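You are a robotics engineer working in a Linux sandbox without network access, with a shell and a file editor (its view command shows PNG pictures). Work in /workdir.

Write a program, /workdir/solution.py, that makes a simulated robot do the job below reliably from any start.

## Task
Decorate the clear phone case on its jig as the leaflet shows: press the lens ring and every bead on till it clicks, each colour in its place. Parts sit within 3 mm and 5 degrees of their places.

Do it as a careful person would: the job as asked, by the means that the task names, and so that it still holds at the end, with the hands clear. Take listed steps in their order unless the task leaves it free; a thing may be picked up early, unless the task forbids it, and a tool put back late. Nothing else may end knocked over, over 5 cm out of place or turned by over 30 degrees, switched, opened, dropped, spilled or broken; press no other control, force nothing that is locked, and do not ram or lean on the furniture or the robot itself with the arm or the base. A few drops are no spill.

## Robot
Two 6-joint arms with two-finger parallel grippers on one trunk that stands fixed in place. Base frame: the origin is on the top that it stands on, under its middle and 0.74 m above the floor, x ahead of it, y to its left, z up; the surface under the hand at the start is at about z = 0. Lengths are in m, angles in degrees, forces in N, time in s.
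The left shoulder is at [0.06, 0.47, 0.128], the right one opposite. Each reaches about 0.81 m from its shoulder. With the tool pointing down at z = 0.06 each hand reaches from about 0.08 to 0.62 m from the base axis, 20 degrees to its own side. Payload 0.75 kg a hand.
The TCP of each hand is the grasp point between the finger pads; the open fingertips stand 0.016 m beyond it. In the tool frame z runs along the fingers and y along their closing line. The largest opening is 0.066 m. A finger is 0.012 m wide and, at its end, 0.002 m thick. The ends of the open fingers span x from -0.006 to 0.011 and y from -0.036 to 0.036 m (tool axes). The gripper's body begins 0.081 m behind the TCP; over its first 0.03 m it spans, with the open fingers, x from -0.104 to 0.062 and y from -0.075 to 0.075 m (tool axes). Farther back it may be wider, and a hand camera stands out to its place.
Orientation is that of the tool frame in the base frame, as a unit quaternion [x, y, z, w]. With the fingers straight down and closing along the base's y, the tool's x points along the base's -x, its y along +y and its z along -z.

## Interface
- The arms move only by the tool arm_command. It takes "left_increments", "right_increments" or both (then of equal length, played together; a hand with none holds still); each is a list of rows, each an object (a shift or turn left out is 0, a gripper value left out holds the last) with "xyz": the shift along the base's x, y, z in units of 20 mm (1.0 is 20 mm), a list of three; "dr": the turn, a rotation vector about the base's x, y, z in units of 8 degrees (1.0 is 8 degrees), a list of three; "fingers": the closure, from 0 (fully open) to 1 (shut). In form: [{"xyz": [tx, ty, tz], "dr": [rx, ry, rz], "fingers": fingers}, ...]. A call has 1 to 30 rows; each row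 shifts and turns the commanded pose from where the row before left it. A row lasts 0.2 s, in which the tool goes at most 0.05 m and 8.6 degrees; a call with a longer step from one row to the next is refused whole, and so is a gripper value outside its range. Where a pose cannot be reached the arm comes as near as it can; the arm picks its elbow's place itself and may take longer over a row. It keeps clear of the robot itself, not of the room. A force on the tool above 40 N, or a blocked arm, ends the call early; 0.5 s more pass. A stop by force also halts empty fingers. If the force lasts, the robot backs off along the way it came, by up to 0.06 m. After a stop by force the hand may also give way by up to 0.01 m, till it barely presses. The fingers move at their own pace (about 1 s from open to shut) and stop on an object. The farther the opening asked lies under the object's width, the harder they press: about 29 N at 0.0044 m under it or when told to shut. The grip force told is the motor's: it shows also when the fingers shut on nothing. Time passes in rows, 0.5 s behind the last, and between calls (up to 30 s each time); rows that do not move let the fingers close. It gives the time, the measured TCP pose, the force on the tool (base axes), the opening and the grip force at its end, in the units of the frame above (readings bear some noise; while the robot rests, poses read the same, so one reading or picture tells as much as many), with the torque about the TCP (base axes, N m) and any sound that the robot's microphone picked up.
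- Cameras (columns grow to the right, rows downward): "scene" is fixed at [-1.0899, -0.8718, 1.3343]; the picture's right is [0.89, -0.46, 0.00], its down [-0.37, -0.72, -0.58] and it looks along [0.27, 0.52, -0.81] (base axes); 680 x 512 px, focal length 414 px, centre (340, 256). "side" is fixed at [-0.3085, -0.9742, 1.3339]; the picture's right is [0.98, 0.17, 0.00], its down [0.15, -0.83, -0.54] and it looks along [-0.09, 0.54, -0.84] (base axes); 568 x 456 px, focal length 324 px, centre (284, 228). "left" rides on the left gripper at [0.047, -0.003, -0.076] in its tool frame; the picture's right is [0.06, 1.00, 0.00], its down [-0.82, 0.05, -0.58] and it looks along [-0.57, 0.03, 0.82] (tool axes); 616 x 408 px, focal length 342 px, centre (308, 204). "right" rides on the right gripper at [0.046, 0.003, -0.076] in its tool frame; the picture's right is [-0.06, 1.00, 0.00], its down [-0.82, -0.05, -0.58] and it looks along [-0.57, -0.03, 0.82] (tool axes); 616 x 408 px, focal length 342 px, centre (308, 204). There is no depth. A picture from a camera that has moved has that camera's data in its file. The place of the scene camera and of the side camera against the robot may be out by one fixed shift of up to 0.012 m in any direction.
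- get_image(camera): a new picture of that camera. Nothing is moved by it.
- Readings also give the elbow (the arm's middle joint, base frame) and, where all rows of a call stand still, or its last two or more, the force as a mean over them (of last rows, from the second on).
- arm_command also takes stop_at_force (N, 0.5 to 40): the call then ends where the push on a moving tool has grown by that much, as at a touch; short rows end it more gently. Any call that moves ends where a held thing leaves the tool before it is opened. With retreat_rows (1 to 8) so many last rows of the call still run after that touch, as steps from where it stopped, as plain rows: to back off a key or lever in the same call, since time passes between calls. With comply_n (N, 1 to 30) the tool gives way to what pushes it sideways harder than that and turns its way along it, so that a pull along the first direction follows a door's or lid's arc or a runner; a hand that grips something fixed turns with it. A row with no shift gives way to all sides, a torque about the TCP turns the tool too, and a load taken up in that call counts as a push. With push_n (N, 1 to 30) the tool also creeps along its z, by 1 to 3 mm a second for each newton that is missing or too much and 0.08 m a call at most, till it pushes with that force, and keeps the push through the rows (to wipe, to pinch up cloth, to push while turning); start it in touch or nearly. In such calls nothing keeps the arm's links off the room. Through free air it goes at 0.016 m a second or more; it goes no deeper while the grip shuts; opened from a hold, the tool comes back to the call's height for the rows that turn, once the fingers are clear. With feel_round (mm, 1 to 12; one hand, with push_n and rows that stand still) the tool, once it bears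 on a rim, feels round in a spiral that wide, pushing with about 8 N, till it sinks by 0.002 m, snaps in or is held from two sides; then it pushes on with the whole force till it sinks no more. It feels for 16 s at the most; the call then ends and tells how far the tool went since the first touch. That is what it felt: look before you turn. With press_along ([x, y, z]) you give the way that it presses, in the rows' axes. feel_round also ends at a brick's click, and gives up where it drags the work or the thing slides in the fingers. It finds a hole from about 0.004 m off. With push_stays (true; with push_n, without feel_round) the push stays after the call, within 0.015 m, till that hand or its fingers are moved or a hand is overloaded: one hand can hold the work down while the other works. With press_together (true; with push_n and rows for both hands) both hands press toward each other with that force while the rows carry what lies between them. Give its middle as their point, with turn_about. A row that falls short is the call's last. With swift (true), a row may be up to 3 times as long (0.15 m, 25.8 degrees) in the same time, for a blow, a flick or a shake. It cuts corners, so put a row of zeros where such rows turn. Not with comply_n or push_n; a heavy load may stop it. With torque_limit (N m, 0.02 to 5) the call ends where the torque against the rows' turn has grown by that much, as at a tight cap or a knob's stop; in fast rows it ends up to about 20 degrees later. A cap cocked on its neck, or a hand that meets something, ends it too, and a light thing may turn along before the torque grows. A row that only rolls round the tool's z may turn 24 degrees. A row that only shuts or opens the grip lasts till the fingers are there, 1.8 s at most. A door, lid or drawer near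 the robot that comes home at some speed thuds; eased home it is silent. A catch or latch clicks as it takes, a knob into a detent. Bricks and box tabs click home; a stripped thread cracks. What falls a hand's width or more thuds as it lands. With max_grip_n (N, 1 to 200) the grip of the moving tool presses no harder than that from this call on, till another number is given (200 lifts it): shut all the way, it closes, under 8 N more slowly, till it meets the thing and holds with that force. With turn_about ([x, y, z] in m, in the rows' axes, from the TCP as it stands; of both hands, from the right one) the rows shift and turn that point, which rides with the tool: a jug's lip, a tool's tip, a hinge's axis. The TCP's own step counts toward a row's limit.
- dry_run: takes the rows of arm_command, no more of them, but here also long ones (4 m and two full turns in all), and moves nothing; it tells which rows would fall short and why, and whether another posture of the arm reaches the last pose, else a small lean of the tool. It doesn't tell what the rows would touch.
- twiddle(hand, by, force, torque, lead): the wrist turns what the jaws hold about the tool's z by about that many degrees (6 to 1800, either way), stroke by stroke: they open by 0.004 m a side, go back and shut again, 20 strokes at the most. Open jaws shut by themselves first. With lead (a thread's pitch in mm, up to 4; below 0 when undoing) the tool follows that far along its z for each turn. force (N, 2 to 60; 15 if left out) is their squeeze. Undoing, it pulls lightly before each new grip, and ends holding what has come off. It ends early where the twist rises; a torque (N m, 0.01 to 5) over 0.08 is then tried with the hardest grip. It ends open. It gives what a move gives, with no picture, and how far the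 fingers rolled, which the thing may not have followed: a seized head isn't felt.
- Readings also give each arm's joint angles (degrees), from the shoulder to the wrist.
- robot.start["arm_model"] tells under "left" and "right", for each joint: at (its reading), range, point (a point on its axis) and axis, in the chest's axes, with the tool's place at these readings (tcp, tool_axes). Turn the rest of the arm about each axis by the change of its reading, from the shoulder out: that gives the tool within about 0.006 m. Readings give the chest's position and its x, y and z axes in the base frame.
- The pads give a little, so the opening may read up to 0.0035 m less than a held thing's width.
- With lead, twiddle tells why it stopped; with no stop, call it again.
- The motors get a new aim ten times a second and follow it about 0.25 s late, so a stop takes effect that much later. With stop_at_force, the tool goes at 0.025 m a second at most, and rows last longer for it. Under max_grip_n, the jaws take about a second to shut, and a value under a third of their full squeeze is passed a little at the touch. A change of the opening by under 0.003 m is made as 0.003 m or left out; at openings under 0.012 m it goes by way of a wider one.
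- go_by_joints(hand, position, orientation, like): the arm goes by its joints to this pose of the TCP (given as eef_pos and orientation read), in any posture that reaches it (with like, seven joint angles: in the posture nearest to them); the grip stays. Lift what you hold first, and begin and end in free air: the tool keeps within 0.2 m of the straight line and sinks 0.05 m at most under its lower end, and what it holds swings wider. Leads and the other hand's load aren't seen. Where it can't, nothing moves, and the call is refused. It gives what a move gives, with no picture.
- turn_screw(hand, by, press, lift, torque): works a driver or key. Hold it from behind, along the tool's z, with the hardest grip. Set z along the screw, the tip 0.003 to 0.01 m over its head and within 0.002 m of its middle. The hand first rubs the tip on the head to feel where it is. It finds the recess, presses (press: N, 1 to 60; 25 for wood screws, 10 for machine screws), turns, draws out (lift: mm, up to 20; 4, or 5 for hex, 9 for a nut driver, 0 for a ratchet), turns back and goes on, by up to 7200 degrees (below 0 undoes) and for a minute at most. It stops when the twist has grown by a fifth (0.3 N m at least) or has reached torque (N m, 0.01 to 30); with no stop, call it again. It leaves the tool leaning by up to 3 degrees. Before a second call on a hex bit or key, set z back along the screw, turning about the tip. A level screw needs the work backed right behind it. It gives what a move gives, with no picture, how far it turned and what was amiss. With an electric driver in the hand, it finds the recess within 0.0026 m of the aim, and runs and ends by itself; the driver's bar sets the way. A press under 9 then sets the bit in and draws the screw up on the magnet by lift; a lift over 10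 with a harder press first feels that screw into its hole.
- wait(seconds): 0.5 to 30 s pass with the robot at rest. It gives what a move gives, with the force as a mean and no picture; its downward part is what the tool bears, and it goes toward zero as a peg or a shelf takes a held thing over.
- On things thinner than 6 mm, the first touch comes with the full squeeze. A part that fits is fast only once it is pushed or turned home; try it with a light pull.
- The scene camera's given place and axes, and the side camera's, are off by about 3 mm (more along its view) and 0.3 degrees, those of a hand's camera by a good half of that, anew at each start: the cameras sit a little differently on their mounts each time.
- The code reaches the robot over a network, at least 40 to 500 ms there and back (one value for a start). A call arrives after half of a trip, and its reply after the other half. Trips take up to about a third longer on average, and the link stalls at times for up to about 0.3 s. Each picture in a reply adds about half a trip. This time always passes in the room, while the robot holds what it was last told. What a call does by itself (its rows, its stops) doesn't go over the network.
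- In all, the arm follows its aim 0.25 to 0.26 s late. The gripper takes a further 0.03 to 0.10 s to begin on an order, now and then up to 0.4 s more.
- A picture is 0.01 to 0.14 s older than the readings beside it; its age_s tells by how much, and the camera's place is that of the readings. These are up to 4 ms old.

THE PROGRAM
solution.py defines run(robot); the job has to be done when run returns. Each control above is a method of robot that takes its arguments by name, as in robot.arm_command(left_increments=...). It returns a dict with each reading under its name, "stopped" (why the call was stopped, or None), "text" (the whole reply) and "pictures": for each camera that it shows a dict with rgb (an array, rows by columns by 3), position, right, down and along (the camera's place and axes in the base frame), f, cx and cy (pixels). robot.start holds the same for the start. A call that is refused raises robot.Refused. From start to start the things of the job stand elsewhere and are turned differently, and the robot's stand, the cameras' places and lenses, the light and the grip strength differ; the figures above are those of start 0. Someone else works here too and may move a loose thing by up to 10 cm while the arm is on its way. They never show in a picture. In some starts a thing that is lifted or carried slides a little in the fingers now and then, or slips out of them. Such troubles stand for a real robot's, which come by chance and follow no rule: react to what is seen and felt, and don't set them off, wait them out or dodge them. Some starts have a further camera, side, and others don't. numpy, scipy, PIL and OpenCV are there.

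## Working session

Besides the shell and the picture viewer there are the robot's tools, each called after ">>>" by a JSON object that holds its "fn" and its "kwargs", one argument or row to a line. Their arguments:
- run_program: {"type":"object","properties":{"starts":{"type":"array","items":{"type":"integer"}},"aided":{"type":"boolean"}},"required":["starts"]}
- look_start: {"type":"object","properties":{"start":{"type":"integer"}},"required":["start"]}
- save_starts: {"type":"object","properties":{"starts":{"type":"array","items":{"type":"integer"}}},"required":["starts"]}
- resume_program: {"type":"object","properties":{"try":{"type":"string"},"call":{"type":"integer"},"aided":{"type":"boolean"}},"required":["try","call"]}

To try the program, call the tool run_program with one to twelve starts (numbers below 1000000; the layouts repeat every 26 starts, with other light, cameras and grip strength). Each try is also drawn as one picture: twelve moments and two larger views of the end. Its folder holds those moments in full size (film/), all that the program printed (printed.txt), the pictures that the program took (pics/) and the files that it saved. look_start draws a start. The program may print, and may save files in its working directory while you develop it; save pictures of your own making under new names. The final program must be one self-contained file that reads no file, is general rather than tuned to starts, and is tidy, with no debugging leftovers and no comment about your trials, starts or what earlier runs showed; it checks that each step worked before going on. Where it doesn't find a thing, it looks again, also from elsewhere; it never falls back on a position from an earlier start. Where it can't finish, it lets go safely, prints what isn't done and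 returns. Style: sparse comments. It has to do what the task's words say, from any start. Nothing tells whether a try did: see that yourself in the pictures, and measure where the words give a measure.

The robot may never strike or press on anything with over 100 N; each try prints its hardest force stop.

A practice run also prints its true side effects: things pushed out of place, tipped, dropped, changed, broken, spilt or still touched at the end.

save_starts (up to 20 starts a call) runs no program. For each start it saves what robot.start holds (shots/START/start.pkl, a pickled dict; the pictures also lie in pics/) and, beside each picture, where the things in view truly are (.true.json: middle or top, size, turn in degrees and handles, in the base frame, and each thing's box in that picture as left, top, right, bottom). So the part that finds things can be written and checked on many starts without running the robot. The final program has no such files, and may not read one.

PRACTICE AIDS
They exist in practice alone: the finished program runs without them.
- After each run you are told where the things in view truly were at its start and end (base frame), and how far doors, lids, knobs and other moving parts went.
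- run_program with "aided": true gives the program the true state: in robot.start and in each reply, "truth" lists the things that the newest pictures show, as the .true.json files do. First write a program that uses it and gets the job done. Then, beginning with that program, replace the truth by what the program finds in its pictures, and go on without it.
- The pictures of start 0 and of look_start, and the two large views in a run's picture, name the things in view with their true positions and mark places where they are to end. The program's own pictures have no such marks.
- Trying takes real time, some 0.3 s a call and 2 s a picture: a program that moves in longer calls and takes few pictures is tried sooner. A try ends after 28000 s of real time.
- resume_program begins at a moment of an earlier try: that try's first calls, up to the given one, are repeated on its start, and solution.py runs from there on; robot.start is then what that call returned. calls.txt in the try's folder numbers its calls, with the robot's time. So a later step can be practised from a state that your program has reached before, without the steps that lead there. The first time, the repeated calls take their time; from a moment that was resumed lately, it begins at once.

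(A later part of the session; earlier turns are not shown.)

```bash
cd /workdir; mkdir -p my; python3 -c "
from PIL import Image
for name,ids in (('a',[1,2,3]),('b',[7,8,10])):
    W=Image.new('RGB',(1232,408*3))
    for k,i in enumerate(ids):
        W.paste(Image.open(f'shots/{i}/pics/000_left.png').rotate(180),(0,408*k))
        W.paste(Image.open(f'shots/{i}/pics/000_right.png').rotate(180),(616,408*k))
    W.save(f'my/{name}.png')
"
```

```text
(no output)
```

View /workdir/my/a.png

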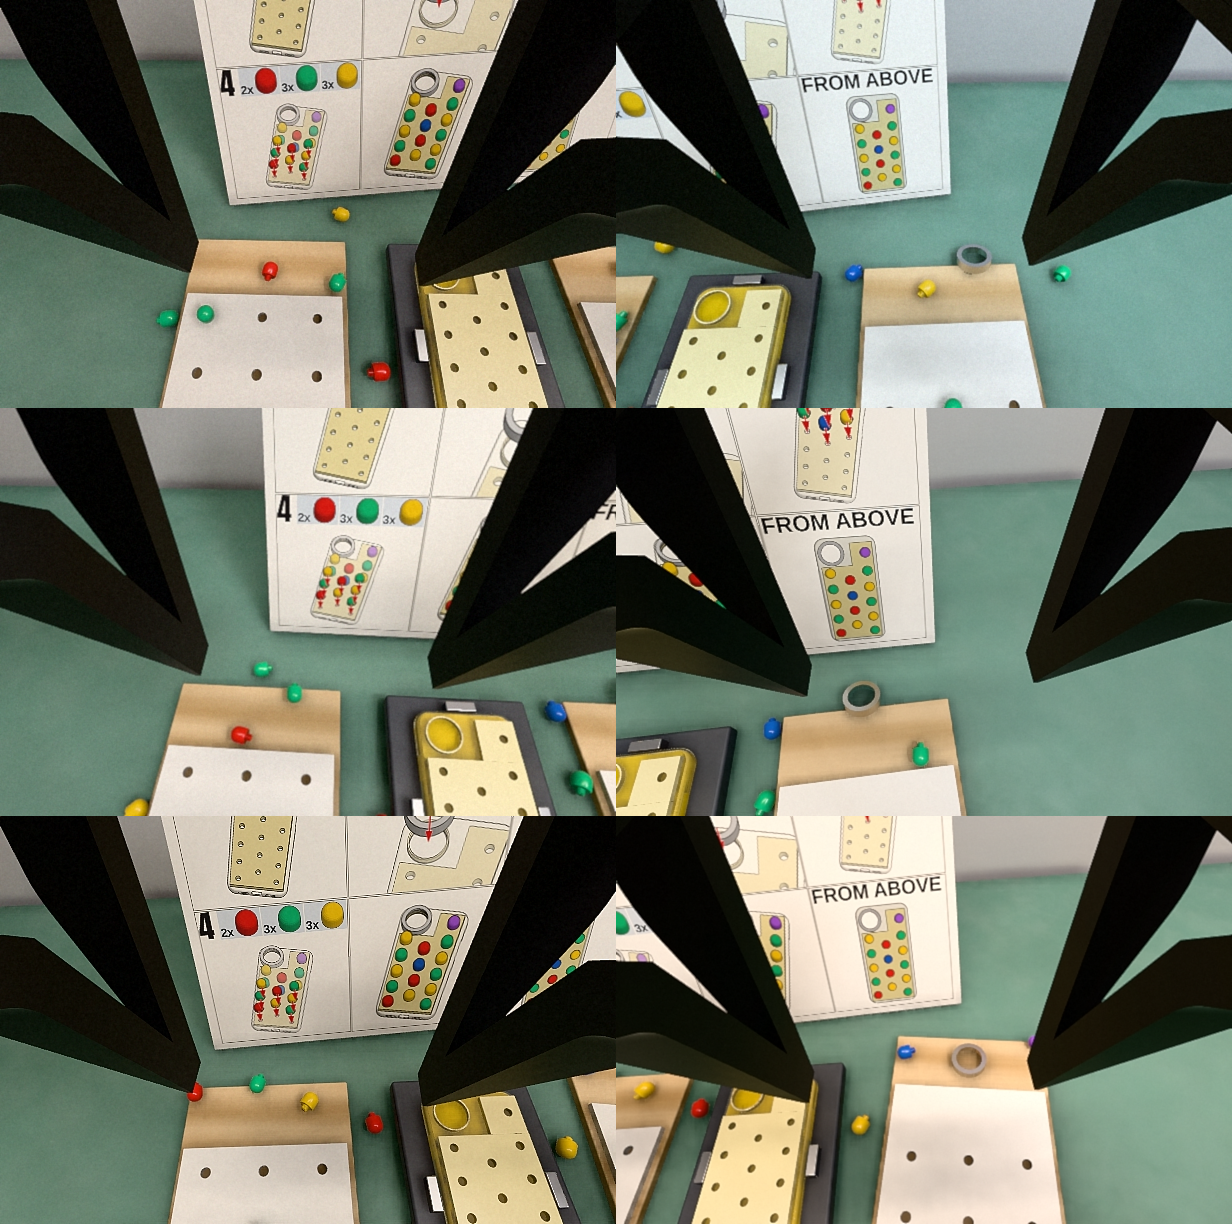

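View /workdir/shots/2/pics/000_scene.png

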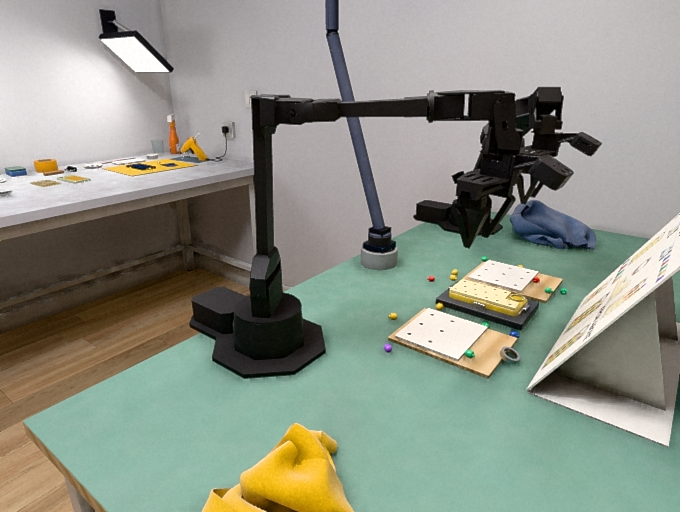

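>>> {"fn": "save_starts", "kwargs": {
  "starts": [13,14,15,16,17,18,19,20,21,22,23,24,25,26,27,28]
}}

```text
shots/13: start.pkl, pics/000_scene.true.json, pics/000_right.true.json, pics/000_left.true.json, pics/000_side.true.json
shots/14: start.pkl, pics/000_scene.true.json, pics/000_right.true.json, pics/000_left.true.json, pics/000_side.true.json
shots/15: start.pkl, pics/000_scene.true.json, pics/000_right.true.json, pics/000_left.true.json, pics/000_side.true.json
shots/16: start.pkl, pics/000_scene.true.json, pics/000_right.true.json, pics/000_left.true.json, pics/000_side.true.json
shots/17: start.pkl, pics/000_scene.true.json, pics/000_right.true.json, pics/000_left.true.json, pics/000_side.true.json
shots/18: start.pkl, pics/000_scene.true.json, pics/000_right.true.json, pics/000_left.true.json, pics/000_side.true.json
shots/19: start.pkl, pics/000_scene.true.json, pics/000_right.true.json, pics/000_left.true.json, pics/000_side.true.json
shots/20: start.pkl, pics/000_scene.true.json, pics/000_right.true.json, pics/000_left.true.json, pics/000_side.true.json
shots/21: start.pkl, pics/000_scene.true.json, pics/000_right.true.json, pics/000_left.true.json, pics/000_side.true.json
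shots/22: start.pkl, pics/000_scene.true.json, pics/000_right.true.json, pics/000_left.true.json, pics/000_side.true.json
shots/23: start.pkl, pics/000_scene.true.json, pics/000_right.true.json, pics/000_left.true.json, pics/000_side.true.json
shots/24: start.pkl, pics/000_scene.true.json, pics/000_right.true.json, pics/000_left.true.json, pics/000_side.true.json
shots/25: start.pkl, pics/000_scene.true.json, pics/000_right.true.json, pics/000_left.true.json, pics/000_side.true.json
shots/26: start.pkl, pics/000_scene.true.json, pics/000_right.true.json, pics/000_left.true.json, pics/000_side.true.json
shots/27: start.pkl, pics/000_scene.true.json, pics/000_right.true.json, pics/000_left.true.json, pics/000_side.true.json
shots/28: start.pkl, pics/000_scene.true.json, pics/000_right.true.json, pics/000_left.true.json, pics/000_side.true.json
```

>>> {"fn": "look_start", "kwargs": {
  "start": 2
}}

```text
clock: 0.0
left_eef_pos: [0.3525, 0.045, 0.2369]
left_orientation: [0.0, 1.0, 0.006, -0.004]
left_wrist_force: [-0.4, -1.8, 1.4]
left_ft_torque: [0.06, 0.03, 0.01]
left_width: 0.066
left_grasp_force: 0.0
left_joint angles: [55.5, 42.9, 0.0, 21.6, 0.0, 116.3, 55.4]
left_elbow: [0.2001, 0.266, 0.3069]
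right_eef_pos: [0.3715, -0.2843, 0.2388]
right_orientation: [0.0, 1.0, -0.003, -0.004]
right_wrist_force: [0.2, 0.6, -0.6]
right_ft_torque: [0.01, -0.03, -0.05]
right_width: 0.066
right_grasp_force: 0.1
right_joint angles: [30.9, 1.1, 0.0, 86.7, -0.1, 92.8, 30.8]
right_elbow: [0.1159, -0.4369, 0.427]
chest position: [0.0, -0.0, 0.128]
chest axes: [[1.0, 0.0, 0.0], [0.0, 1.0, 0.0], [0.0, 0.0, 1.0]]
pictures: runs/003_start2/pics/000_scene.png, runs/003_start2/pics/000_right.png, runs/003_start2/pics/000_left.png, runs/003_start2/pics/000_side.png
```

```bash
cd /workdir; python3 -c "
import json,pickle
for i in range(13,29):
    t=json.load(open(f'shots/{i}/pics/000_scene.true.json'))
    s=pickle.load(open(f'shots/{i}/start.pkl','rb'))
    print('---',i, s['left_eef_pos'], s['right_eef_pos'], s['pictures']['scene']['position'])
    b=[]
    for x in t['things']:
        if x['name'].endswith('bead'): b.append('%s(%d,%d,%d|%d)'%(x['name'][0],*[round(1000*c) for c in x['centre']],x['tilt']))
        elif x['name'] not in('case jig',): print('  ',x['name'],x['centre'],x.get('yaw'),x.get('tilt'),end=';')
    print(); print('  ',' '.join(b))
"
```

```text
--- 13 [0.346, 0.0781, 0.2364] [0.3212, -0.1499, 0.2374] [ 0.5423 -1.0123  0.4624]
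   lens ring [0.426, -0.171, 0.013] -38.0 0;   bead phone case [0.328, -0.02, 0.029] -90.0 0;   right bead board [0.328, -0.195, 0.007] -90.0 0;   left bead board [0.328, 0.155, 0.007] -90.0 0;
   p(230,-163,15|90) y(382,-125,15|90) g(380,-307,7|90) g(438,-234,7|90) b(270,-89,7|90) g(382,163,15|90) r(403,115,15|90) g(436,161,7|90) y(221,-110,7|90) y(413,195,15|90) g(438,118,7|90)
--- 14 [0.3326, 0.1231, 0.2374] [0.3126, -0.1685, 0.2862] [-1.4048 -0.7165  1.2619]
   lens ring [0.437, -0.121, 0.009] -12.0 16;   left bead board [0.328, 0.155, 0.007] -90.0 0;   bead phone case [0.328, -0.02, 0.029] -90.0 0;   right bead board [0.328, -0.195, 0.007] -90.0 0;   bead case leaflet [0.59, -0.055, 0.133] -93.0 0;
   p(379,-125,15|99) y(385,-169,15|90) g(365,-285,7|90) g(417,-203,15|90) g(318,71,7|90) r(402,121,15|90) g(309,238,7|90) y(305,-147,19|0) y(392,185,15|90) r(404,227,15|90)
--- 15 [0.2877, 0.0396, 0.2627] [0.355, -0.221, 0.2381] [-1.3507 -1.5264  1.133 ]
   lens ring [0.425, -0.258, 0.013] 139.0 0;   right bead board [0.328, -0.245, 0.007] -90.0 0;   bead phone case [0.328, -0.07, 0.029] -90.0 0;   left bead board [0.328, 0.105, 0.007] -90.0 0;   bead case leaflet [0.577, -0.099, 0.133] -94.0 0;   lens board [0.098, 0.085, -0.136] -90.0 0;
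   g(339,-378,7|90) g(297,14,7|90) r(403,75,15|90) y(365,-161,7|90) y(349,18,7|90) r(419,36,15|90) g(387,116,15|90)
--- 16 [0.3501, 0.0561, 0.236] [0.2915, -0.2022, 0.2844] [ 0.3284 -1.6574  1.5363]
   lens ring [0.436, -0.231, 0.01] 41.0 20;   bead phone case [0.328, -0.07, 0.029] -90.0 0;   left bead board [0.328, 0.105, 0.007] -90.0 0;
   p(382,-243,15|90) y(300,-163,7|90) g(290,-346,7|90) y(291,13,7|90) b(384,-205,15|90) g(391,140,15|90) r(349,58,19|0) g(348,20,7|90) y(417,-178,15|90) y(415,65,15|90) r(423,109,15|90) g(386,206,7|90)
--- 17 [0.28, 0.0775, 0.2848] [0.2855, -0.2103, 0.3188] [-1.2026 -0.9507  1.2742]
   lens ring [0.4, -0.245, 0.013] -90.0 0;   left bead board [0.328, 0.105, 0.007] -90.0 0;   bead phone case [0.328, -0.07, 0.029] -90.0 0;   right bead board [0.328, -0.245, 0.007] -90.0 0;   bead case leaflet [0.586, -0.039, 0.133] -85.0 0;
   p(269,-328,7|90) g(402,-192,15|90) b(260,-245,19|0) g(390,124,15|90) r(427,130,15|90) y(368,-149,7|90) r(452,37,7|90) g(330,199,7|90)
--- 18 [0.3075, 0.1764, 0.2387] [0.3349, -0.1155, 0.2376] [-0.9353 -0.9892  1.2535]
   lens ring [0.418, -0.1, 0.013] 141.0 0;   bead phone case [0.328, 0.08, 0.029] -90.0 0;   right bead board [0.328, -0.095, 0.007] -90.0 0;   left bead board [0.328, 0.255, 0.007] -90.0 0;   bead case leaflet [0.586, 0.102, 0.133] -91.0 0;
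   g(317,-239,7|90) b(304,-6,7|90) g(302,345,7|90) r(446,290,7|90) g(366,339,7|90) y(417,-41,15|90) y(412,183,15|90) r(378,278,15|90) g(417,220,15|90)
--- 19 [0.3249, 0.1421, 0.2381] [0.3297, -0.131, 0.2377] [-0.4719 -1.2391  1.5897]
   lens ring [0.4, -0.145, 0.013] -90.0 0;   right bead board [0.328, -0.145, 0.007] -90.0 0;   bead phone case [0.328, 0.03, 0.029] -90.0 0;   left bead board [0.328, 0.205, 0.007] -90.0 0;   bead case leaflet [0.56, 0.077, 0.133] -92.0 0;
   p(404,-101,15|90) g(391,-260,7|90) b(290,-48,7|90) r(360,305,7|90) g(375,302,7|90) y(446,-203,7|90) y(353,103,7|90) r(406,204,15|90) g(411,167,15|90)
--- 20 [0.3266, 0.1387, 0.2377] [0.3375, -0.1087, 0.2374] [-1.4929 -0.91    1.0189]
   lens ring [0.389, -0.151, 0.013] -52.0 0;   bead phone case [0.328, -0.02, 0.029] -90.0 0;   left bead board [0.328, 0.155, 0.007] -90.0 0;   right bead board [0.328, -0.195, 0.007] -90.0 0;   bead case leaflet [0.585, -0.033, 0.133] -90.0 0;   lens board [0.098, 0.135, -0.136] -90.0 0;
   g(393,-264,15|90) g(385,-208,15|90) g(409,162,15|90) r(406,85,15|90) g(338,69,7|90) y(373,255,7|90) r(378,154,15|90) g(331,247,7|90)
--- 21 [0.3156, 0.1626, 0.2625] [0.3139, -0.1651, 0.2376] [-1.4727 -0.7518  1.2108]
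   lens ring [0.407, -0.197, 0.013] -90.0 0;   right bead board [0.335, -0.197, 0.007] -90.0 0;   bead phone case [0.328, -0.02, 0.029] -90.0 0;   left bead board [0.328, 0.155, 0.007] -90.0 0;   bead case leaflet [0.589, 0.02, 0.133] -95.0 0;
   g(375,-304,7|90) b(391,-141,15|90) g(410,202,15|90) r(413,155,15|90) g(308,240,7|90) y(433,-84,8|49) y(305,56,7|90) r(420,81,15|90) g(384,220,15|90)
--- 22 [0.2897, 0.0151, 0.2363] [0.3954, -0.3791, 0.2385] [-1.272  -0.7784  1.364 ]
   lens ring [0.4, -0.245, 0.013] -90.0 0;   bead phone case [0.328, -0.07, 0.029] -90.0 0;   left bead board [0.328, 0.105, 0.007] -90.0 0;   right bead board [0.328, -0.245, 0.007] -90.0 0;   bead case leaflet [0.589, -0.115, 0.133] -89.0 0;   yellow backdrop cloth [0.332, -0.708, 0.027] None None;   lens board [0.098, 0.085, -0.136] -90.0 0;
   p(369,-155,7|90) b(437,-288,7|90) r(378,175,15|90) y(415,50,15|90) r(398,110,15|90) g(359,3,7|90)
--- 23 [0.3495, 0.0602, 0.2363] [0.2845, -0.212, 0.2827] [-1.2887 -1.9299  1.2974]
   lens ring [0.4, -0.245, 0.013] -90.0 0;   left bead board [0.328, 0.105, 0.007] -90.0 0;   bead phone case [0.328, -0.07, 0.029] -90.0 0;   right bead board [0.328, -0.245, 0.007] -90.0 0;   bead case leaflet [0.58, -0.111, 0.133] -85.0 0;
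   p(412,-194,15|90) g(385,-330,7|90) g(378,-192,15|93) b(260,-245,19|0) g(357,191,7|90) r(332,15,7|90) g(426,165,15|90) y(339,-139,7|90) y(393,109,15|90) g(410,64,15|90)
--- 24 [0.2963, 0.1956, 0.2817] [0.3454, -0.0792, 0.2367] [-0.9501 -0.8922  1.3431]
   lens ring [0.4, -0.095, 0.013] -90.0 0;   right bead board [0.328, -0.095, 0.007] -90.0 0;   bead phone case [0.328, 0.08, 0.029] -90.0 0;   left bead board [0.328, 0.255, 0.007] -90.0 0;   bead case leaflet [0.59, 0.008, 0.133] -85.0 0;
   y(415,-30,15|90) g(334,9,7|90) g(400,324,15|90) r(286,347,7|90) g(354,167,7|90) y(283,-11,7|90) y(388,261,15|90) r(437,247,7|90) g(390,186,15|90)
--- 25 [0.3103, 0.1721, 0.2389] [0.312, -0.1669, 0.238] [-0.9431 -1.476   1.2581]
   lens ring [0.438, -0.167, 0.01] 43.0 18;   right bead board [0.328, -0.145, 0.007] -90.0 0;   left bead board [0.328, 0.205, 0.007] -90.0 0;   bead phone case [0.328, 0.03, 0.029] -90.0 0;   bead case leaflet [0.581, 0.064, 0.133] -89.0 0;
   p(380,-92,15|90) g(405,-264,7|90) r(292,122,7|90) g(274,-245,7|90) g(400,155,15|90) r(385,299,7|90) g(437,122,7|90) y(455,-219,7|90) r(438,199,7|90) g(317,293,7|90)
--- 26 [0.3947, 0.471, 0.204] [0.288, -0.3865, 0.3355] [ 0.5303 -0.6266  1.0413]
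   lens ring [0.4, -0.295, 0.013] -90.0 0;   denim shorts [0.297, 0.464, 0.033] None None;   right bead board [0.328, -0.295, 0.007] -90.0 0;   bead phone case [0.328, -0.12, 0.029] -90.0 0;
   y(425,-233,15|90) g(312,-423,7|90) g(305,-295,19|0) b(387,-190,7|90) y(219,-335,8|66)
--- 27 [0.3264, 0.1372, 0.2826] [0.2699, -0.1065, 0.2902] [ 0.4315 -0.34    1.3011]
   lens ring [0.433, -0.179, 0.011] -117.0 23;   bead phone case [0.328, 0.03, 0.029] -90.0 0;   left bead board [0.328, 0.205, 0.007] -90.0 0;   right bead board [0.328, -0.145, 0.007] -90.0 0;   bead case leaflet [0.591, 0.056, 0.133] -83.0 0;
   y(402,-129,15|90) r(274,100,7|90) g(305,-145,19|0) b(424,-60,7|90) g(383,139,15|90) r(392,202,15|90) g(350,253,19|0) y(461,134,7|90) r(311,106,7|90) g(349,291,7|90)
--- 28 [0.3449, 0.0823, 0.2373] [0.286, -0.2092, 0.2947] [-0.9663 -0.8735  1.4336]
   lens ring [0.436, -0.241, 0.01] 29.0 20;   left bead board [0.328, 0.105, 0.007] -90.0 0;   bead phone case [0.328, -0.07, 0.029] -90.0 0;   right bead board [0.328, -0.245, 0.007] -90.0 0;   bead case leaflet [0.586, -0.107, 0.133] -90.0 0;
   p(248,-351,7|90) g(381,-289,15|90) g(361,-162,7|90) b(419,-161,7|90) g(446,105,7|90) r(321,-2,8|47) g(421,72,15|90) y(321,189,7|90) r(381,114,15|90)
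```

View /workdir/runs/003_start2/pics/000_left.png

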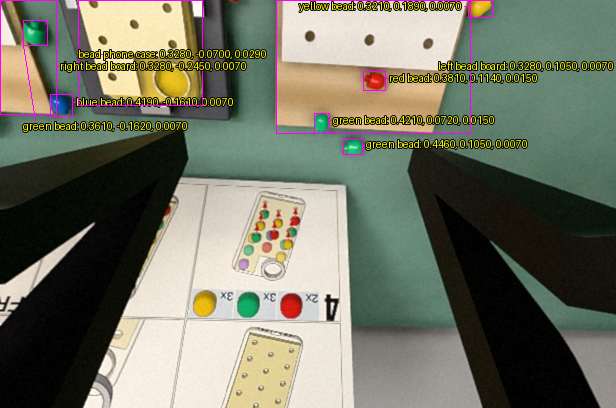

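```bash
cd /workdir; cat > solution.py <<'EOF'
import numpy as np, pickle, time, os
from scipy.spatial.transform import Rotation as Rot
LOG=[]
def R_of(az,tilt,roll=0):
    D=np.diag([-1.,1,-1])
    return Rot.from_euler('z',az,degrees=True).as_matrix()@Rot.from_euler('y',-tilt,degrees=True).as_matrix()@D@Rot.from_euler('z',roll,degrees=True).as_matrix()
def run(robot):
    print(os.getcwd(), os.listdir('.'), [m for m in dir(robot) if not m.startswith('_')])
    S={'r':robot.start}
    def rec(tag,r):
        LOG.append((tag,r)); 
        if 'right_eef_pos' in r: S['r']=r
        return r
    def move(h,p,R,f=None):
        r=S['r']; p0=np.array(r[h+'_eef_pos']); R0=Rot.from_quat(r[h+'_orientation']).as_matrix()
        d=np.array(p)-p0; w=Rot.from_matrix(R@R0.T).as_rotvec(degrees=True)
        n=int(max(1,np.ceil(np.linalg.norm(d)/0.025),np.ceil(np.linalg.norm(w)/7)))
        rows=[{'xyz':list(d/n/0.02),'dr':list(w/n/8)} for _ in range(n)]
        if f is not None:
            for x in rows: x['fingers']=f
        t=time.time()
        r=rec('move',robot.arm_command(**{h+'_increments':rows}))
        e=np.array(r[h+'_eef_pos'])-p
        print('move',h,np.round(p,3),'err',np.round(e*1000,1),np.round(Rot.from_matrix(Rot.from_quat(r[h+'_orientation']).as_matrix()@R.T).as_rotvec(degrees=True),1),r['stopped'],list(r['pictures']),r[h+'_wrist_force'],round(time.time()-t,1))
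        return r
    def pic(c):
        t=time.time(); r=rec('pic',robot.get_image(camera=c)); print('pic',round(time.time()-t,1)); return r
    r=move('left',[0.3,0.35,0.25],R_of(0,0)); print(r['text'])
    move('right',[0.40,0.0,0.2],R_of(5,25)); r=pic('right'); print(r['text'], r.keys())
    move('right',[0.46,-0.06,0.22],R_of(5,25)); pic('right')
    move('right',[0.46,0.06,0.22],R_of(5,25)); pic('right')
    move('right',[0.46,0.13,0.22],R_of(25,30)); pic('right')
    move('right',[0.44,-0.06,0.11],R_of(5,20)); pic('right')
    move('right',[0.30,0.03,0.11],R_of(0,-5)); pic('right')
    move('right',[0.33,0.03,0.09],R_of(60,0)); pic('right')
    for k in range(4):
        r=rec('move',robot.arm_command(right_increments=[{'xyz':[0,0,0]}])); print('zero',r['right_eef_pos'],r['right_orientation'])
    for k in range(6):
        r=rec('move',robot.arm_command(right_increments=[{'xyz':[0.05,0,0]}])); print('1mm',r['right_eef_pos'],r['right_orientation'],r['right_wrist_force']); pic('right')
    for k in range(8):
        r=rec('move',robot.arm_command(right_increments=[{'xyz':[-0.05,0,0]}])); print('-1mm',r['right_eef_pos'],r['right_orientation'],r['right_wrist_force']); pic('right')
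    move('right',[0.40,-0.13,0.09],R_of(0,0))
    move('right',[0.39,-0.13,0.05],R_of(0,0)); pic('right')
    move('right',[0.39,-0.13,0.06],R_of(0,0),0.8); robot.wait(seconds=1); pic('right')
    move('right',[0.39,-0.13,0.06],R_of(0,0),1.0); robot.wait(seconds=1); pic('right')
    pickle.dump(LOG,open('log.pkl','wb'))
EOF
```

```text
(no output)
```

>>> {"fn": "run_program", "kwargs": {
  "starts": [1],
  "aided": true
}}

```text
start 1: the program ran to its end; ended at 51 s after 56 calls; force stops 0; side effects: none; picture: runs/004_start1/film.png
truly, at the start (base frame, m): lens ring middle [0.433, -0.179, 0.011], turned -117.0 degrees; yellow bead middle [0.402, -0.13, 0.015], turned 44.0 degrees; green bead middle [0.415, -0.264, 0.007], turned 43.0 degrees; green bead middle [0.305, -0.145, 0.019], turned -90.0 degrees; blue bead middle [0.424, -0.06, 0.007], turned -133.0 degrees; green bead middle [0.383, 0.139, 0.015], turned -116.0 degrees; red bead middle [0.392, 0.202, 0.015], turned 78.0 degrees; green bead middle [0.35, 0.253, 0.019], turned -90.0 degrees; yellow bead middle [0.461, 0.133, 0.007], turned 155.0 degrees; red bead middle [0.311, 0.106, 0.007], turned -174.0 degrees; green bead middle [0.349, 0.29, 0.007], turned 11.0 degrees; right bead board middle [0.328, -0.145, 0.007], turned -90.0 degrees; left bead board middle [0.328, 0.205, 0.007], turned -90.0 degrees; bead phone case middle [0.328, 0.03, 0.029], turned -90.0 degrees; case jig middle [0.328, 0.03, 0.015], turned -90.0 degrees; bead case leaflet middle [0.591, 0.056, 0.133], turned -83.0 degrees
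truly, at the end (base frame, m): lens ring middle [0.433, -0.179, 0.011], turned -117.0 degrees; yellow bead middle [0.402, -0.13, 0.015], turned 44.0 degrees; green bead middle [0.415, -0.264, 0.007], turned 43.0 degrees; blue bead middle [0.424, -0.06, 0.007], turned -133.0 degrees; green bead middle [0.383, 0.139, 0.015], turned -116.0 degrees; red bead middle [0.392, 0.202, 0.015], turned 78.0 degrees; green bead middle [0.35, 0.253, 0.019], turned -90.0 degrees; yellow bead middle [0.461, 0.133, 0.007], turned 155.0 degrees; red bead middle [0.311, 0.106, 0.007], turned -174.0 degrees; green bead middle [0.349, 0.29, 0.007], turned 11.0 degrees; right bead board middle [0.328, -0.145, 0.007], turned -90.0 degrees; bead phone case middle [0.328, 0.03, 0.029], turned -90.0 degrees; case jig middle [0.328, 0.03, 0.015], turned -90.0 degrees; bead case leaflet middle [0.591, 0.056, 0.133], turned -83.0 degrees; left bead board middle [0.328, 0.205, 0.007], turned -90.0 degrees; denim shorts middle [0.297, 0.614, 0.033], its own corners (two of the hem, then the upper outer ends) [[0.287, 0.568, 0.001], [0.417, 0.577, 0.001], [0.415, 0.682, 0.006], [0.267, 0.707, 0.002]], the middle of its top edge [0.373, 0.634, 0.001], 18% lying open
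ve right [ 0.46 -0.06  0.22] err [  1.8   5.7 -19.5] [-1.1  0.7 -0.1] None [] [8.8, 12.1, 4.3] 1.1
pic 0.8
move right [0.46 0.06 0.22] err [  2.  -86.9   7.6] [ 0.6 -0.5 -0.1] None [] [-1.6, -4.1, -0.2] 0.9
pic 0.6
move right [0.46 0.13 0.22] err [   1.5 -154.5    6.5] [ -0.7   4.2 -19.7] None [] [-1.9, -1.8, 0.0] 0.7
pic 0.6
move right [ 0.44 -0.06  0.11] err [ -2.    2.1 -20.4] [-1.3  1.3  0.1] None [] [6.9, 8.5, -0.2] 1.2
pic 0.7
move right [0.3  0.03 0.11] err [ 2.7 -7.2 21.8] [ 1.1 -1.9 -0.7] None [] [-5.8, -11.7, -2.6] 1.6
pic 0.8
move right [0.33 0.03 0.09] err [-6.2  2.3  1.9] [-0.5  1.4 -0.3] None [] [-5.0, -9.2, -1.1] 1.7
pic 0.7
zero [0.3239, 0.0323, 0.0919] [-0.499, 0.866, 0.001, -0.013]
zero [0.3239, 0.0323, 0.0919] [-0.499, 0.866, 0.001, -0.013]
zero [0.3239, 0.0323, 0.0919] [-0.499, 0.866, 0.001, -0.013]
zero [0.3239, 0.0323, 0.0919] [-0.499, 0.866, 0.001, -0.013]
1mm [0.3257, 0.0326, 0.0899] [-0.5, 0.866, 0.002, -0.013] [-6.2, -12.4, -1.8]
pic 0.7
1mm [0.3274, 0.0339, 0.089] [-0.5, 0.866, 0.002, -0.011] [-6.7, -12.3, -2.6]
pic 0.6
1mm [0.3274, 0.0339, 0.089] [-0.5, 0.866, 0.002, -0.011] [-6.4, -12.0, -2.5]
pic 0.5
1mm [0.3279, 0.0337, 0.0894] [-0.5, 0.866, 0.002, -0.011] [-7.1, -12.1, -2.2]
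pic 0.6
1mm [0.33, 0.0341, 0.0893] [-0.5, 0.866, 0.003, -0.011] [-6.9, -12.1, -2.6]
pic 0.6
1mm [0.3308, 0.0336, 0.0892] [-0.5, 0.866, 0.002, -0.011] [-5.2, -8.4, -2.0]
pic 0.5
-1mm [0.331, 0.0339, 0.0893] [-0.5, 0.866, 0.002, -0.011] [-5.7, -10.6, -1.1]
pic 0.5
-1mm [0.331, 0.0339, 0.0893] [-0.5, 0.866, 0.002, -0.011] [0.7, 1.8, 2.2]
pic 0.6
-1mm [0.3306, 0.0333, 0.0868] [-0.5, 0.866, 0.002, -0.013] [3.0, 4.8, 2.7]
pic 0.8
-1mm [0.3302, 0.0329, 0.0844] [-0.499, 0.866, 0.001, -0.015] [3.0, 6.3, 1.6]
pic 0.6
-1mm [0.3298, 0.0324, 0.0809] [-0.499, 0.866, -0.001, -0.018] [4.7, 7.5, 2.2]
pic 0.6
-1mm [0.3287, 0.0326, 0.0801] [-0.499, 0.866, -0.001, -0.018] [4.6, 8.2, 1.6]
pic 0.6
-1mm [0.3274, 0.0323, 0.0776] [-0.499, 0.866, -0.002, -0.02] [5.1, 9.0, 1.4]
pic 0.6
-1mm [0.3267, 0.0322, 0.0741] [-0.499, 0.866, -0.004, -0.022] [6.2, 10.9, 1.9]
pic 0.5
move right [ 0.4  -0.13  0.09] err [-4.5  5.1  1.5] [-2.1 -0.5  0.7] None [] [6.4, 7.3, -1.0] 1.6
move right [ 0.39 -0.13  0.05] err [-0.3 -5.1  1.7] [-0.3 -0.3 -0.5] None [] [6.6, 6.9, -1.8] 0.8
pic 0.9
move right [ 0.39 -0.13  0.06] err [-0.6 -2.8 -1.9] [ 0.   0.3 -0.2] None [] [-0.1, -1.6, -3.0] 1.0
pic 0.8
move right [ 0.39 -0.13  0.06] err [0.1 0.6 1.1] [ 0.3  0.  -0.2] None [] [-1.0, -1.4, -3.2] 1.0
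pic 0.8
```

```bash
cd /workdir; ls runs/004_start1 runs/004_start1/pics | head -50; head -c 3500 runs/004_start1/printed.txt; head -20 runs/004_start1/calls.txt
```

```text
runs/004_start1:
calls.txt
film
film.png
log.pkl
pics
printed.txt
solution.py

runs/004_start1/pics:
000_left.json
000_left.png
000_right.json
000_right.png
000_scene.json
000_scene.png
000_side.json
000_side.png
003_right.json
003_right.png
006_right.json
006_right.png
008_right.json
008_right.png
010_right.json
010_right.png
013_right.json
013_right.png
015_right.json
015_right.png
018_right.json
018_right.png
025_right.json
025_right.png
027_right.json
027_right.png
029_right.json
029_right.png
031_right.json
031_right.png
034_right.json
034_right.png
036_right.json
036_right.png
038_right.json
038_right.png
040_right.json
040_right.png
043_right.json
043_right.png
/workdir/runs/004_start1 ['.link', 'solution.py', 'printed.txt', 'pics'] ['Refused', 'start']
move left [0.3  0.35 0.25] err [ 3.1 -0.8  1.7] [-0.1  0.6  0. ] None [] [5.0, -3.0, 2.8] 1.6
clock: 2.4
left_eef_pos: [0.3031, 0.3492, 0.2517]
left_orientation: [0.0, 1.0, -0.001, -0.005]
left_wrist_force: [5.0, -3.0, 2.8]
left_ft_torque: [0.02, -0.1, 0.02]
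left_width: 0.066
left_grasp_force: 0.1
left_joint angles: [26.2, -16.1, 0.0, 102.5, 0.3, 94.0, 26.1]
left_elbow: [0.0372, 0.4821, 0.4327]
right_eef_pos: [0.3333, -0.1193, 0.2378]
right_orientation: [0.0, 1.0, -0.005, -0.004]
right_wrist_force: [1.6, 1.8, 2.2]
right_ft_torque: [-0.07, 0.1, -0.01]
right_width: 0.066
right_grasp_force: 0.0
right_joint angles: [52.0, 18.2, 0.0, 63.5, 0.1, 99.0, 52.0]
right_elbow: [0.152, -0.3511, 0.3941]
left joints allow a turn about the tool's z of: [200.0, -150.0]
chest position: [-0.0, 0.0, 0.1282]
chest axes: [[1.0, 0.0, 0.0], [0.0, 1.0, 0.0], [0.0, 0.0, 1.0]]
move right [0.4 0.  0.2] err [-3.3 -3.7 -1.3] [-0.2  0.4  0.4] None [] [-5.5, -11.0, -4.3] 1.2
pic 1.6
taken dict_keys(['stopped', 'text', 'taken', 'truth', 'pictures'])
move right [ 0.46 -0.06  0.22] err [  1.8   5.7 -19.5] [-1.1  0.7 -0.1] None [] [8.8, 12.1, 4.3] 1.1
pic 0.8
move right [0.46 0.06 0.22] err [  2.  -86.9   7.6] [ 0.6 -0.5 -0.1] None [] [-1.6, -4.1, -0.2] 0.9
pic 0.6
move right [0.46 0.13 0.22] err [   1.5 -154.5    6.5] [ -0.7   4.2 -19.7] None [] [-1.9, -1.8, 0.0] 0.7
pic 0.6
move right [ 0.44 -0.06  0.11] err [ -2.    2.1 -20.4] [-1.3  1.3  0.1] None [] [6.9, 8.5, -0.2] 1.2
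pic 0.7
move right [0.3  0.03 0.11] err [ 2.7 -7.2 21.8] [ 1.1 -1.9 -0.7] None [] [-5.8, -11.7, -2.6] 1.6
pic 0.8
move right [0.33 0.03 0.09] err [-6.2  2.3  1.9] [-0.5  1.4 -0.3] None [] [-5.0, -9.2, -1.1] 1.7
pic 0.7
zero [0.3239, 0.0323, 0.0919] [-0.499, 0.866, 0.001, -0.013]
zero [0.3239, 0.0323, 0.0919] [-0.499, 0.866, 0.001, -0.013]
zero [0.3239, 0.0323, 0.0919] [-0.499, 0.866, 0.001, -0.013]
zero [0.3239, 0.0323, 0.0919] [-0.499, 0.866, 0.001, -0.013]
1mm [0.3257, 0.0326, 0.0899] [-0.5, 0.866, 0.002, -0.013] [-6.2, -12.4, -1.8]
pic 0.7
1mm [0.3274, 0.0339, 0.089] [-0.5, 0.866, 0.002, -0.011] [-6.7, -12.3, -2.6]
pic 0.6
1mm [0.3274, 0.0339, 0.089] [-0.5, 0.866, 0.002, -0.011] [-6.4, -12.0, -2.5]
pic 0.5
1mm [0.3279, 0.0337, 0.0894] [-0.5, 0.866, 0.002, -0.011] [-7.1, -12.1, -2.2]
pic 0.6
1mm [0.33, 0.0341, 0.0893] [-0.5, 0.866, 0.003, -0.011] [-6.9, -12.1, -2.6]
pic 0.6
1mm [0.3308, 0.0336, 0.0892] [-0.5, 0.866, 0.002, -0.011] [-5.2, -8.4, -2.0]
pic 0.5
-1mm [0.331, 0.0339, 0.0893] [-0.5, 0.866, 0.002, -0.011] [-5.7, -10.6, -1.1]
pic 0.5
-1mm [0.331, 0.0339, 0.0893] [-0.5, 0.866, 0.002, -0.011] [0.7, 1.8, 2.2]
pic 0.6
-1mm [0.3306, 0.0333, 0.0868] [-0.5, 0.866, 0.002, -0.013] [3.0, 4.8, 2.7]
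pic 0.8
-1mm [0.3302, 0.0329, 0.0844] [-0.499, 0.866, 0.001, -0.015] [3.0, 6.3, 1.6]
pic 0.6
-1mm [0.3298, 0.0324, 0.0809] [-0.499, 0.866, -0.001, -0.018] [4.7, 7.5, 2.2]
pic 0.6
-1mm [0.3287, 0.0326, 0.0801] [-0.499, 0.866, -0.001, -0.018] [4.6, 8.2, 1.6]
pic 0.6
-1mm [0.3274, 0.0323, 0.0776] [-0.499, 0.866, -0.002, -0.02] [5.1, 9.0, 1.4]
pic 0.6
-1mm [0.3267, 0.0322, 0.0741] [-0.499, 0.866, -0.004, -0.022] [6.2, 10.9, 1.9]
pic 0.5
move right [ 0.4  -0.13  0.09] err [-4.5  5.1  1.5] [-2.1 -0.5  0.7] None [] [6.4, 7.3, -1.0] 1.6
move right [ 0.39 -0.13  0.05] err [-0.3 -5.1  1.7] [-0.3 -0.3 -0.5] None [] [6.6, 6.9, -1.8] 0.8
pic 0.9
move right [ 0.39 -0.13  0.06] err [-0.6 -2.8 -1.9] [ 0.   0.3 -0.2] None [] [-0.1, -1 2.4 s arm_command
2 4.4 s arm_command
3 4.6 s get_image
4 6.3 s arm_command
5 6.6 s get_image
6 7.9 s arm_command
7 8.1 s get_image
8 9.2 s arm_command
9 9.5 s get_image
10 11.4 s arm_command
11 11.7 s get_image
12 14.0 s arm_command
13 14.3 s get_image
14 17.0 s arm_command
15 17.2 s get_image
16 18.3 s arm_command
17 19.2 s arm_command
18 20.2 s arm_command
19 21.1 s arm_command
20 22.1 s arm_command
```

```bash
cd /workdir; cat > mont.py <<'EOF'
import sys
from PIL import Image
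def mont(files,out,cols=2,scale=1,rot=180,crop=None):
    ims=[Image.open(f).convert('RGB') for f in files]
    if crop: ims=[i.crop(crop) for i in ims]
    ims=[i.rotate(rot) for i in ims]
    w,h=ims[0].size; w=int(w*scale); h=int(h*scale)
    W=Image.new('RGB',(w*cols,h*((len(ims)+cols-1)//cols)))
    for k,i in enumerate(ims): W.paste(i.resize((w,h),Image.LANCZOS),(w*(k%cols),h*(k//cols)))
    W.save(out)
EOF
python3 -c "
from mont import *
import glob
fs=sorted(glob.glob('runs/004_start1/pics/*_right.png')); print([f[-13:-10] for f in fs])
mont([fs[i] for i in (1,3,5,6,7,-3,-2,-1)],'my/a.png')
import pickle
L=pickle.load(open('runs/004_start1/log.pkl','rb'))
for t,r in L:
    if t=='move': print(r['right_eef_pos'],r['right_joint angles'],[l for l in r['text'].split('\n') if not l.startswith(('left_','right_','chest','clock','right joints'))])
"
```

```text
['000', '003', '006', '008', '010', '013', '015', '018', '025', '027', '029', '031', '034', '036', '038', '040', '043', '045', '047', '049', '052', '054', '058', '061', '065']
[0.3333, -0.1193, 0.2378] [52.0, 18.2, 0.0, 63.5, 0.1, 99.0, 52.0] ["left joints allow a turn about the tool's z of: [200.0, -150.0]"]
[0.3967, -0.0037, 0.1987] [61.0, 37.1, 0.0, 43.4, -20.2, 85.4, 54.8] []
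[0.4618, -0.0543, 0.2005] [52.2, 36.4, 0.0, 44.3, -18.4, 83.5, 46.5] []
[0.462, -0.0269, 0.2276] [53.9, 49.9, 0.0, 13.9, -18.8, 97.9, 43.4] ['right hand out of reach, approached as far as the arm can: row 2 (row 2: the arm is stretched; short by 0.014 m and 0.0 degrees)']
[0.4615, -0.0245, 0.2265] [54.1, 50.7, 0.0, 12.6, -19.0, 98.3, 43.1] ['right hand out of reach, approached as far as the arm can: row 1 (row 1: the arm is stretched; short by 0.022 m and 3.0 degrees)']
[0.438, -0.0579, 0.0896] [52.5, 35.5, 0.0, 65.8, -15.5, 67.5, 51.6] []
[0.3027, 0.0228, 0.1318] [62.6, 44.2, 0.0, 40.1, 3.3, 96.1, 63.6] []
[0.3238, 0.0323, 0.0919] [61.9, 51.8, 0.0, 33.4, 1.0, 96.0, 2.2] []
[0.3239, 0.0323, 0.0919] [61.9, 51.8, 0.0, 33.4, 1.0, 96.0, 2.0] []
[0.3239, 0.0323, 0.0919] [61.9, 51.8, 0.0, 33.4, 1.0, 96.0, 2.0] []
[0.3239, 0.0323, 0.0919] [61.9, 51.8, 0.0, 33.4, 1.0, 96.0, 2.0] []
[0.3239, 0.0323, 0.0919] [61.9, 51.8, 0.0, 33.4, 1.0, 96.0, 2.0] []
[0.3257, 0.0326, 0.0899] [61.8, 52.2, 0.0, 33.0, 1.0, 96.0, 1.9] []
[0.3274, 0.0339, 0.089] [61.7, 52.7, 0.0, 32.2, 1.0, 96.0, 1.8] []
[0.3274, 0.0339, 0.089] [61.7, 52.7, 0.0, 32.2, 1.0, 96.0, 1.8] []
[0.3279, 0.0337, 0.0894] [61.7, 52.9, 0.0, 31.9, 1.0, 96.2, 1.7] []
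[0.33, 0.0341, 0.0893] [61.5, 53.5, 0.0, 30.6, 1.0, 96.8, 1.6] []
[0.3308, 0.0336, 0.0892] [61.4, 53.6, 0.0, 30.5, 1.0, 96.9, 1.5] []
[0.331, 0.0339, 0.0893] [61.4, 53.8, 0.0, 30.1, 1.0, 97.1, 1.5] []
[0.331, 0.0339, 0.0893] [61.4, 53.8, 0.0, 30.0, 1.0, 97.1, 1.5] []
[0.3306, 0.0333, 0.0868] [61.4, 53.8, 0.0, 30.6, 1.0, 96.8, 1.5] []
[0.3302, 0.0329, 0.0844] [61.4, 53.8, 0.0, 31.0, 1.0, 96.6, 1.5] []
[0.3298, 0.0324, 0.0809] [61.4, 53.8, 0.0, 31.7, 1.0, 96.3, 1.6] []
[0.3287, 0.0326, 0.0801] [61.6, 53.8, 0.0, 31.8, 1.0, 96.2, 1.7] []
[0.3274, 0.0323, 0.0776] [61.7, 53.8, 0.0, 32.3, 1.0, 96.0, 1.8] []
[0.3267, 0.0322, 0.0741] [61.7, 53.8, 0.0, 33.0, 1.0, 95.6, 1.8] []
[0.3955, -0.1249, 0.0915] [46.5, 28.3, 0.0, 75.8, -1.7, 77.2, 46.2] []
[0.3897, -0.1351, 0.0517] [45.6, 27.8, 0.0, 84.6, -0.4, 67.6, 46.3] []
[0.3894, -0.1328, 0.0581] [45.6, 27.7, 0.0, 83.4, 0.3, 69.2, 45.7] []
[0.3901, -0.1294, 0.0611] [45.8, 27.7, 0.0, 82.8, 0.3, 69.3, 45.8] []
```

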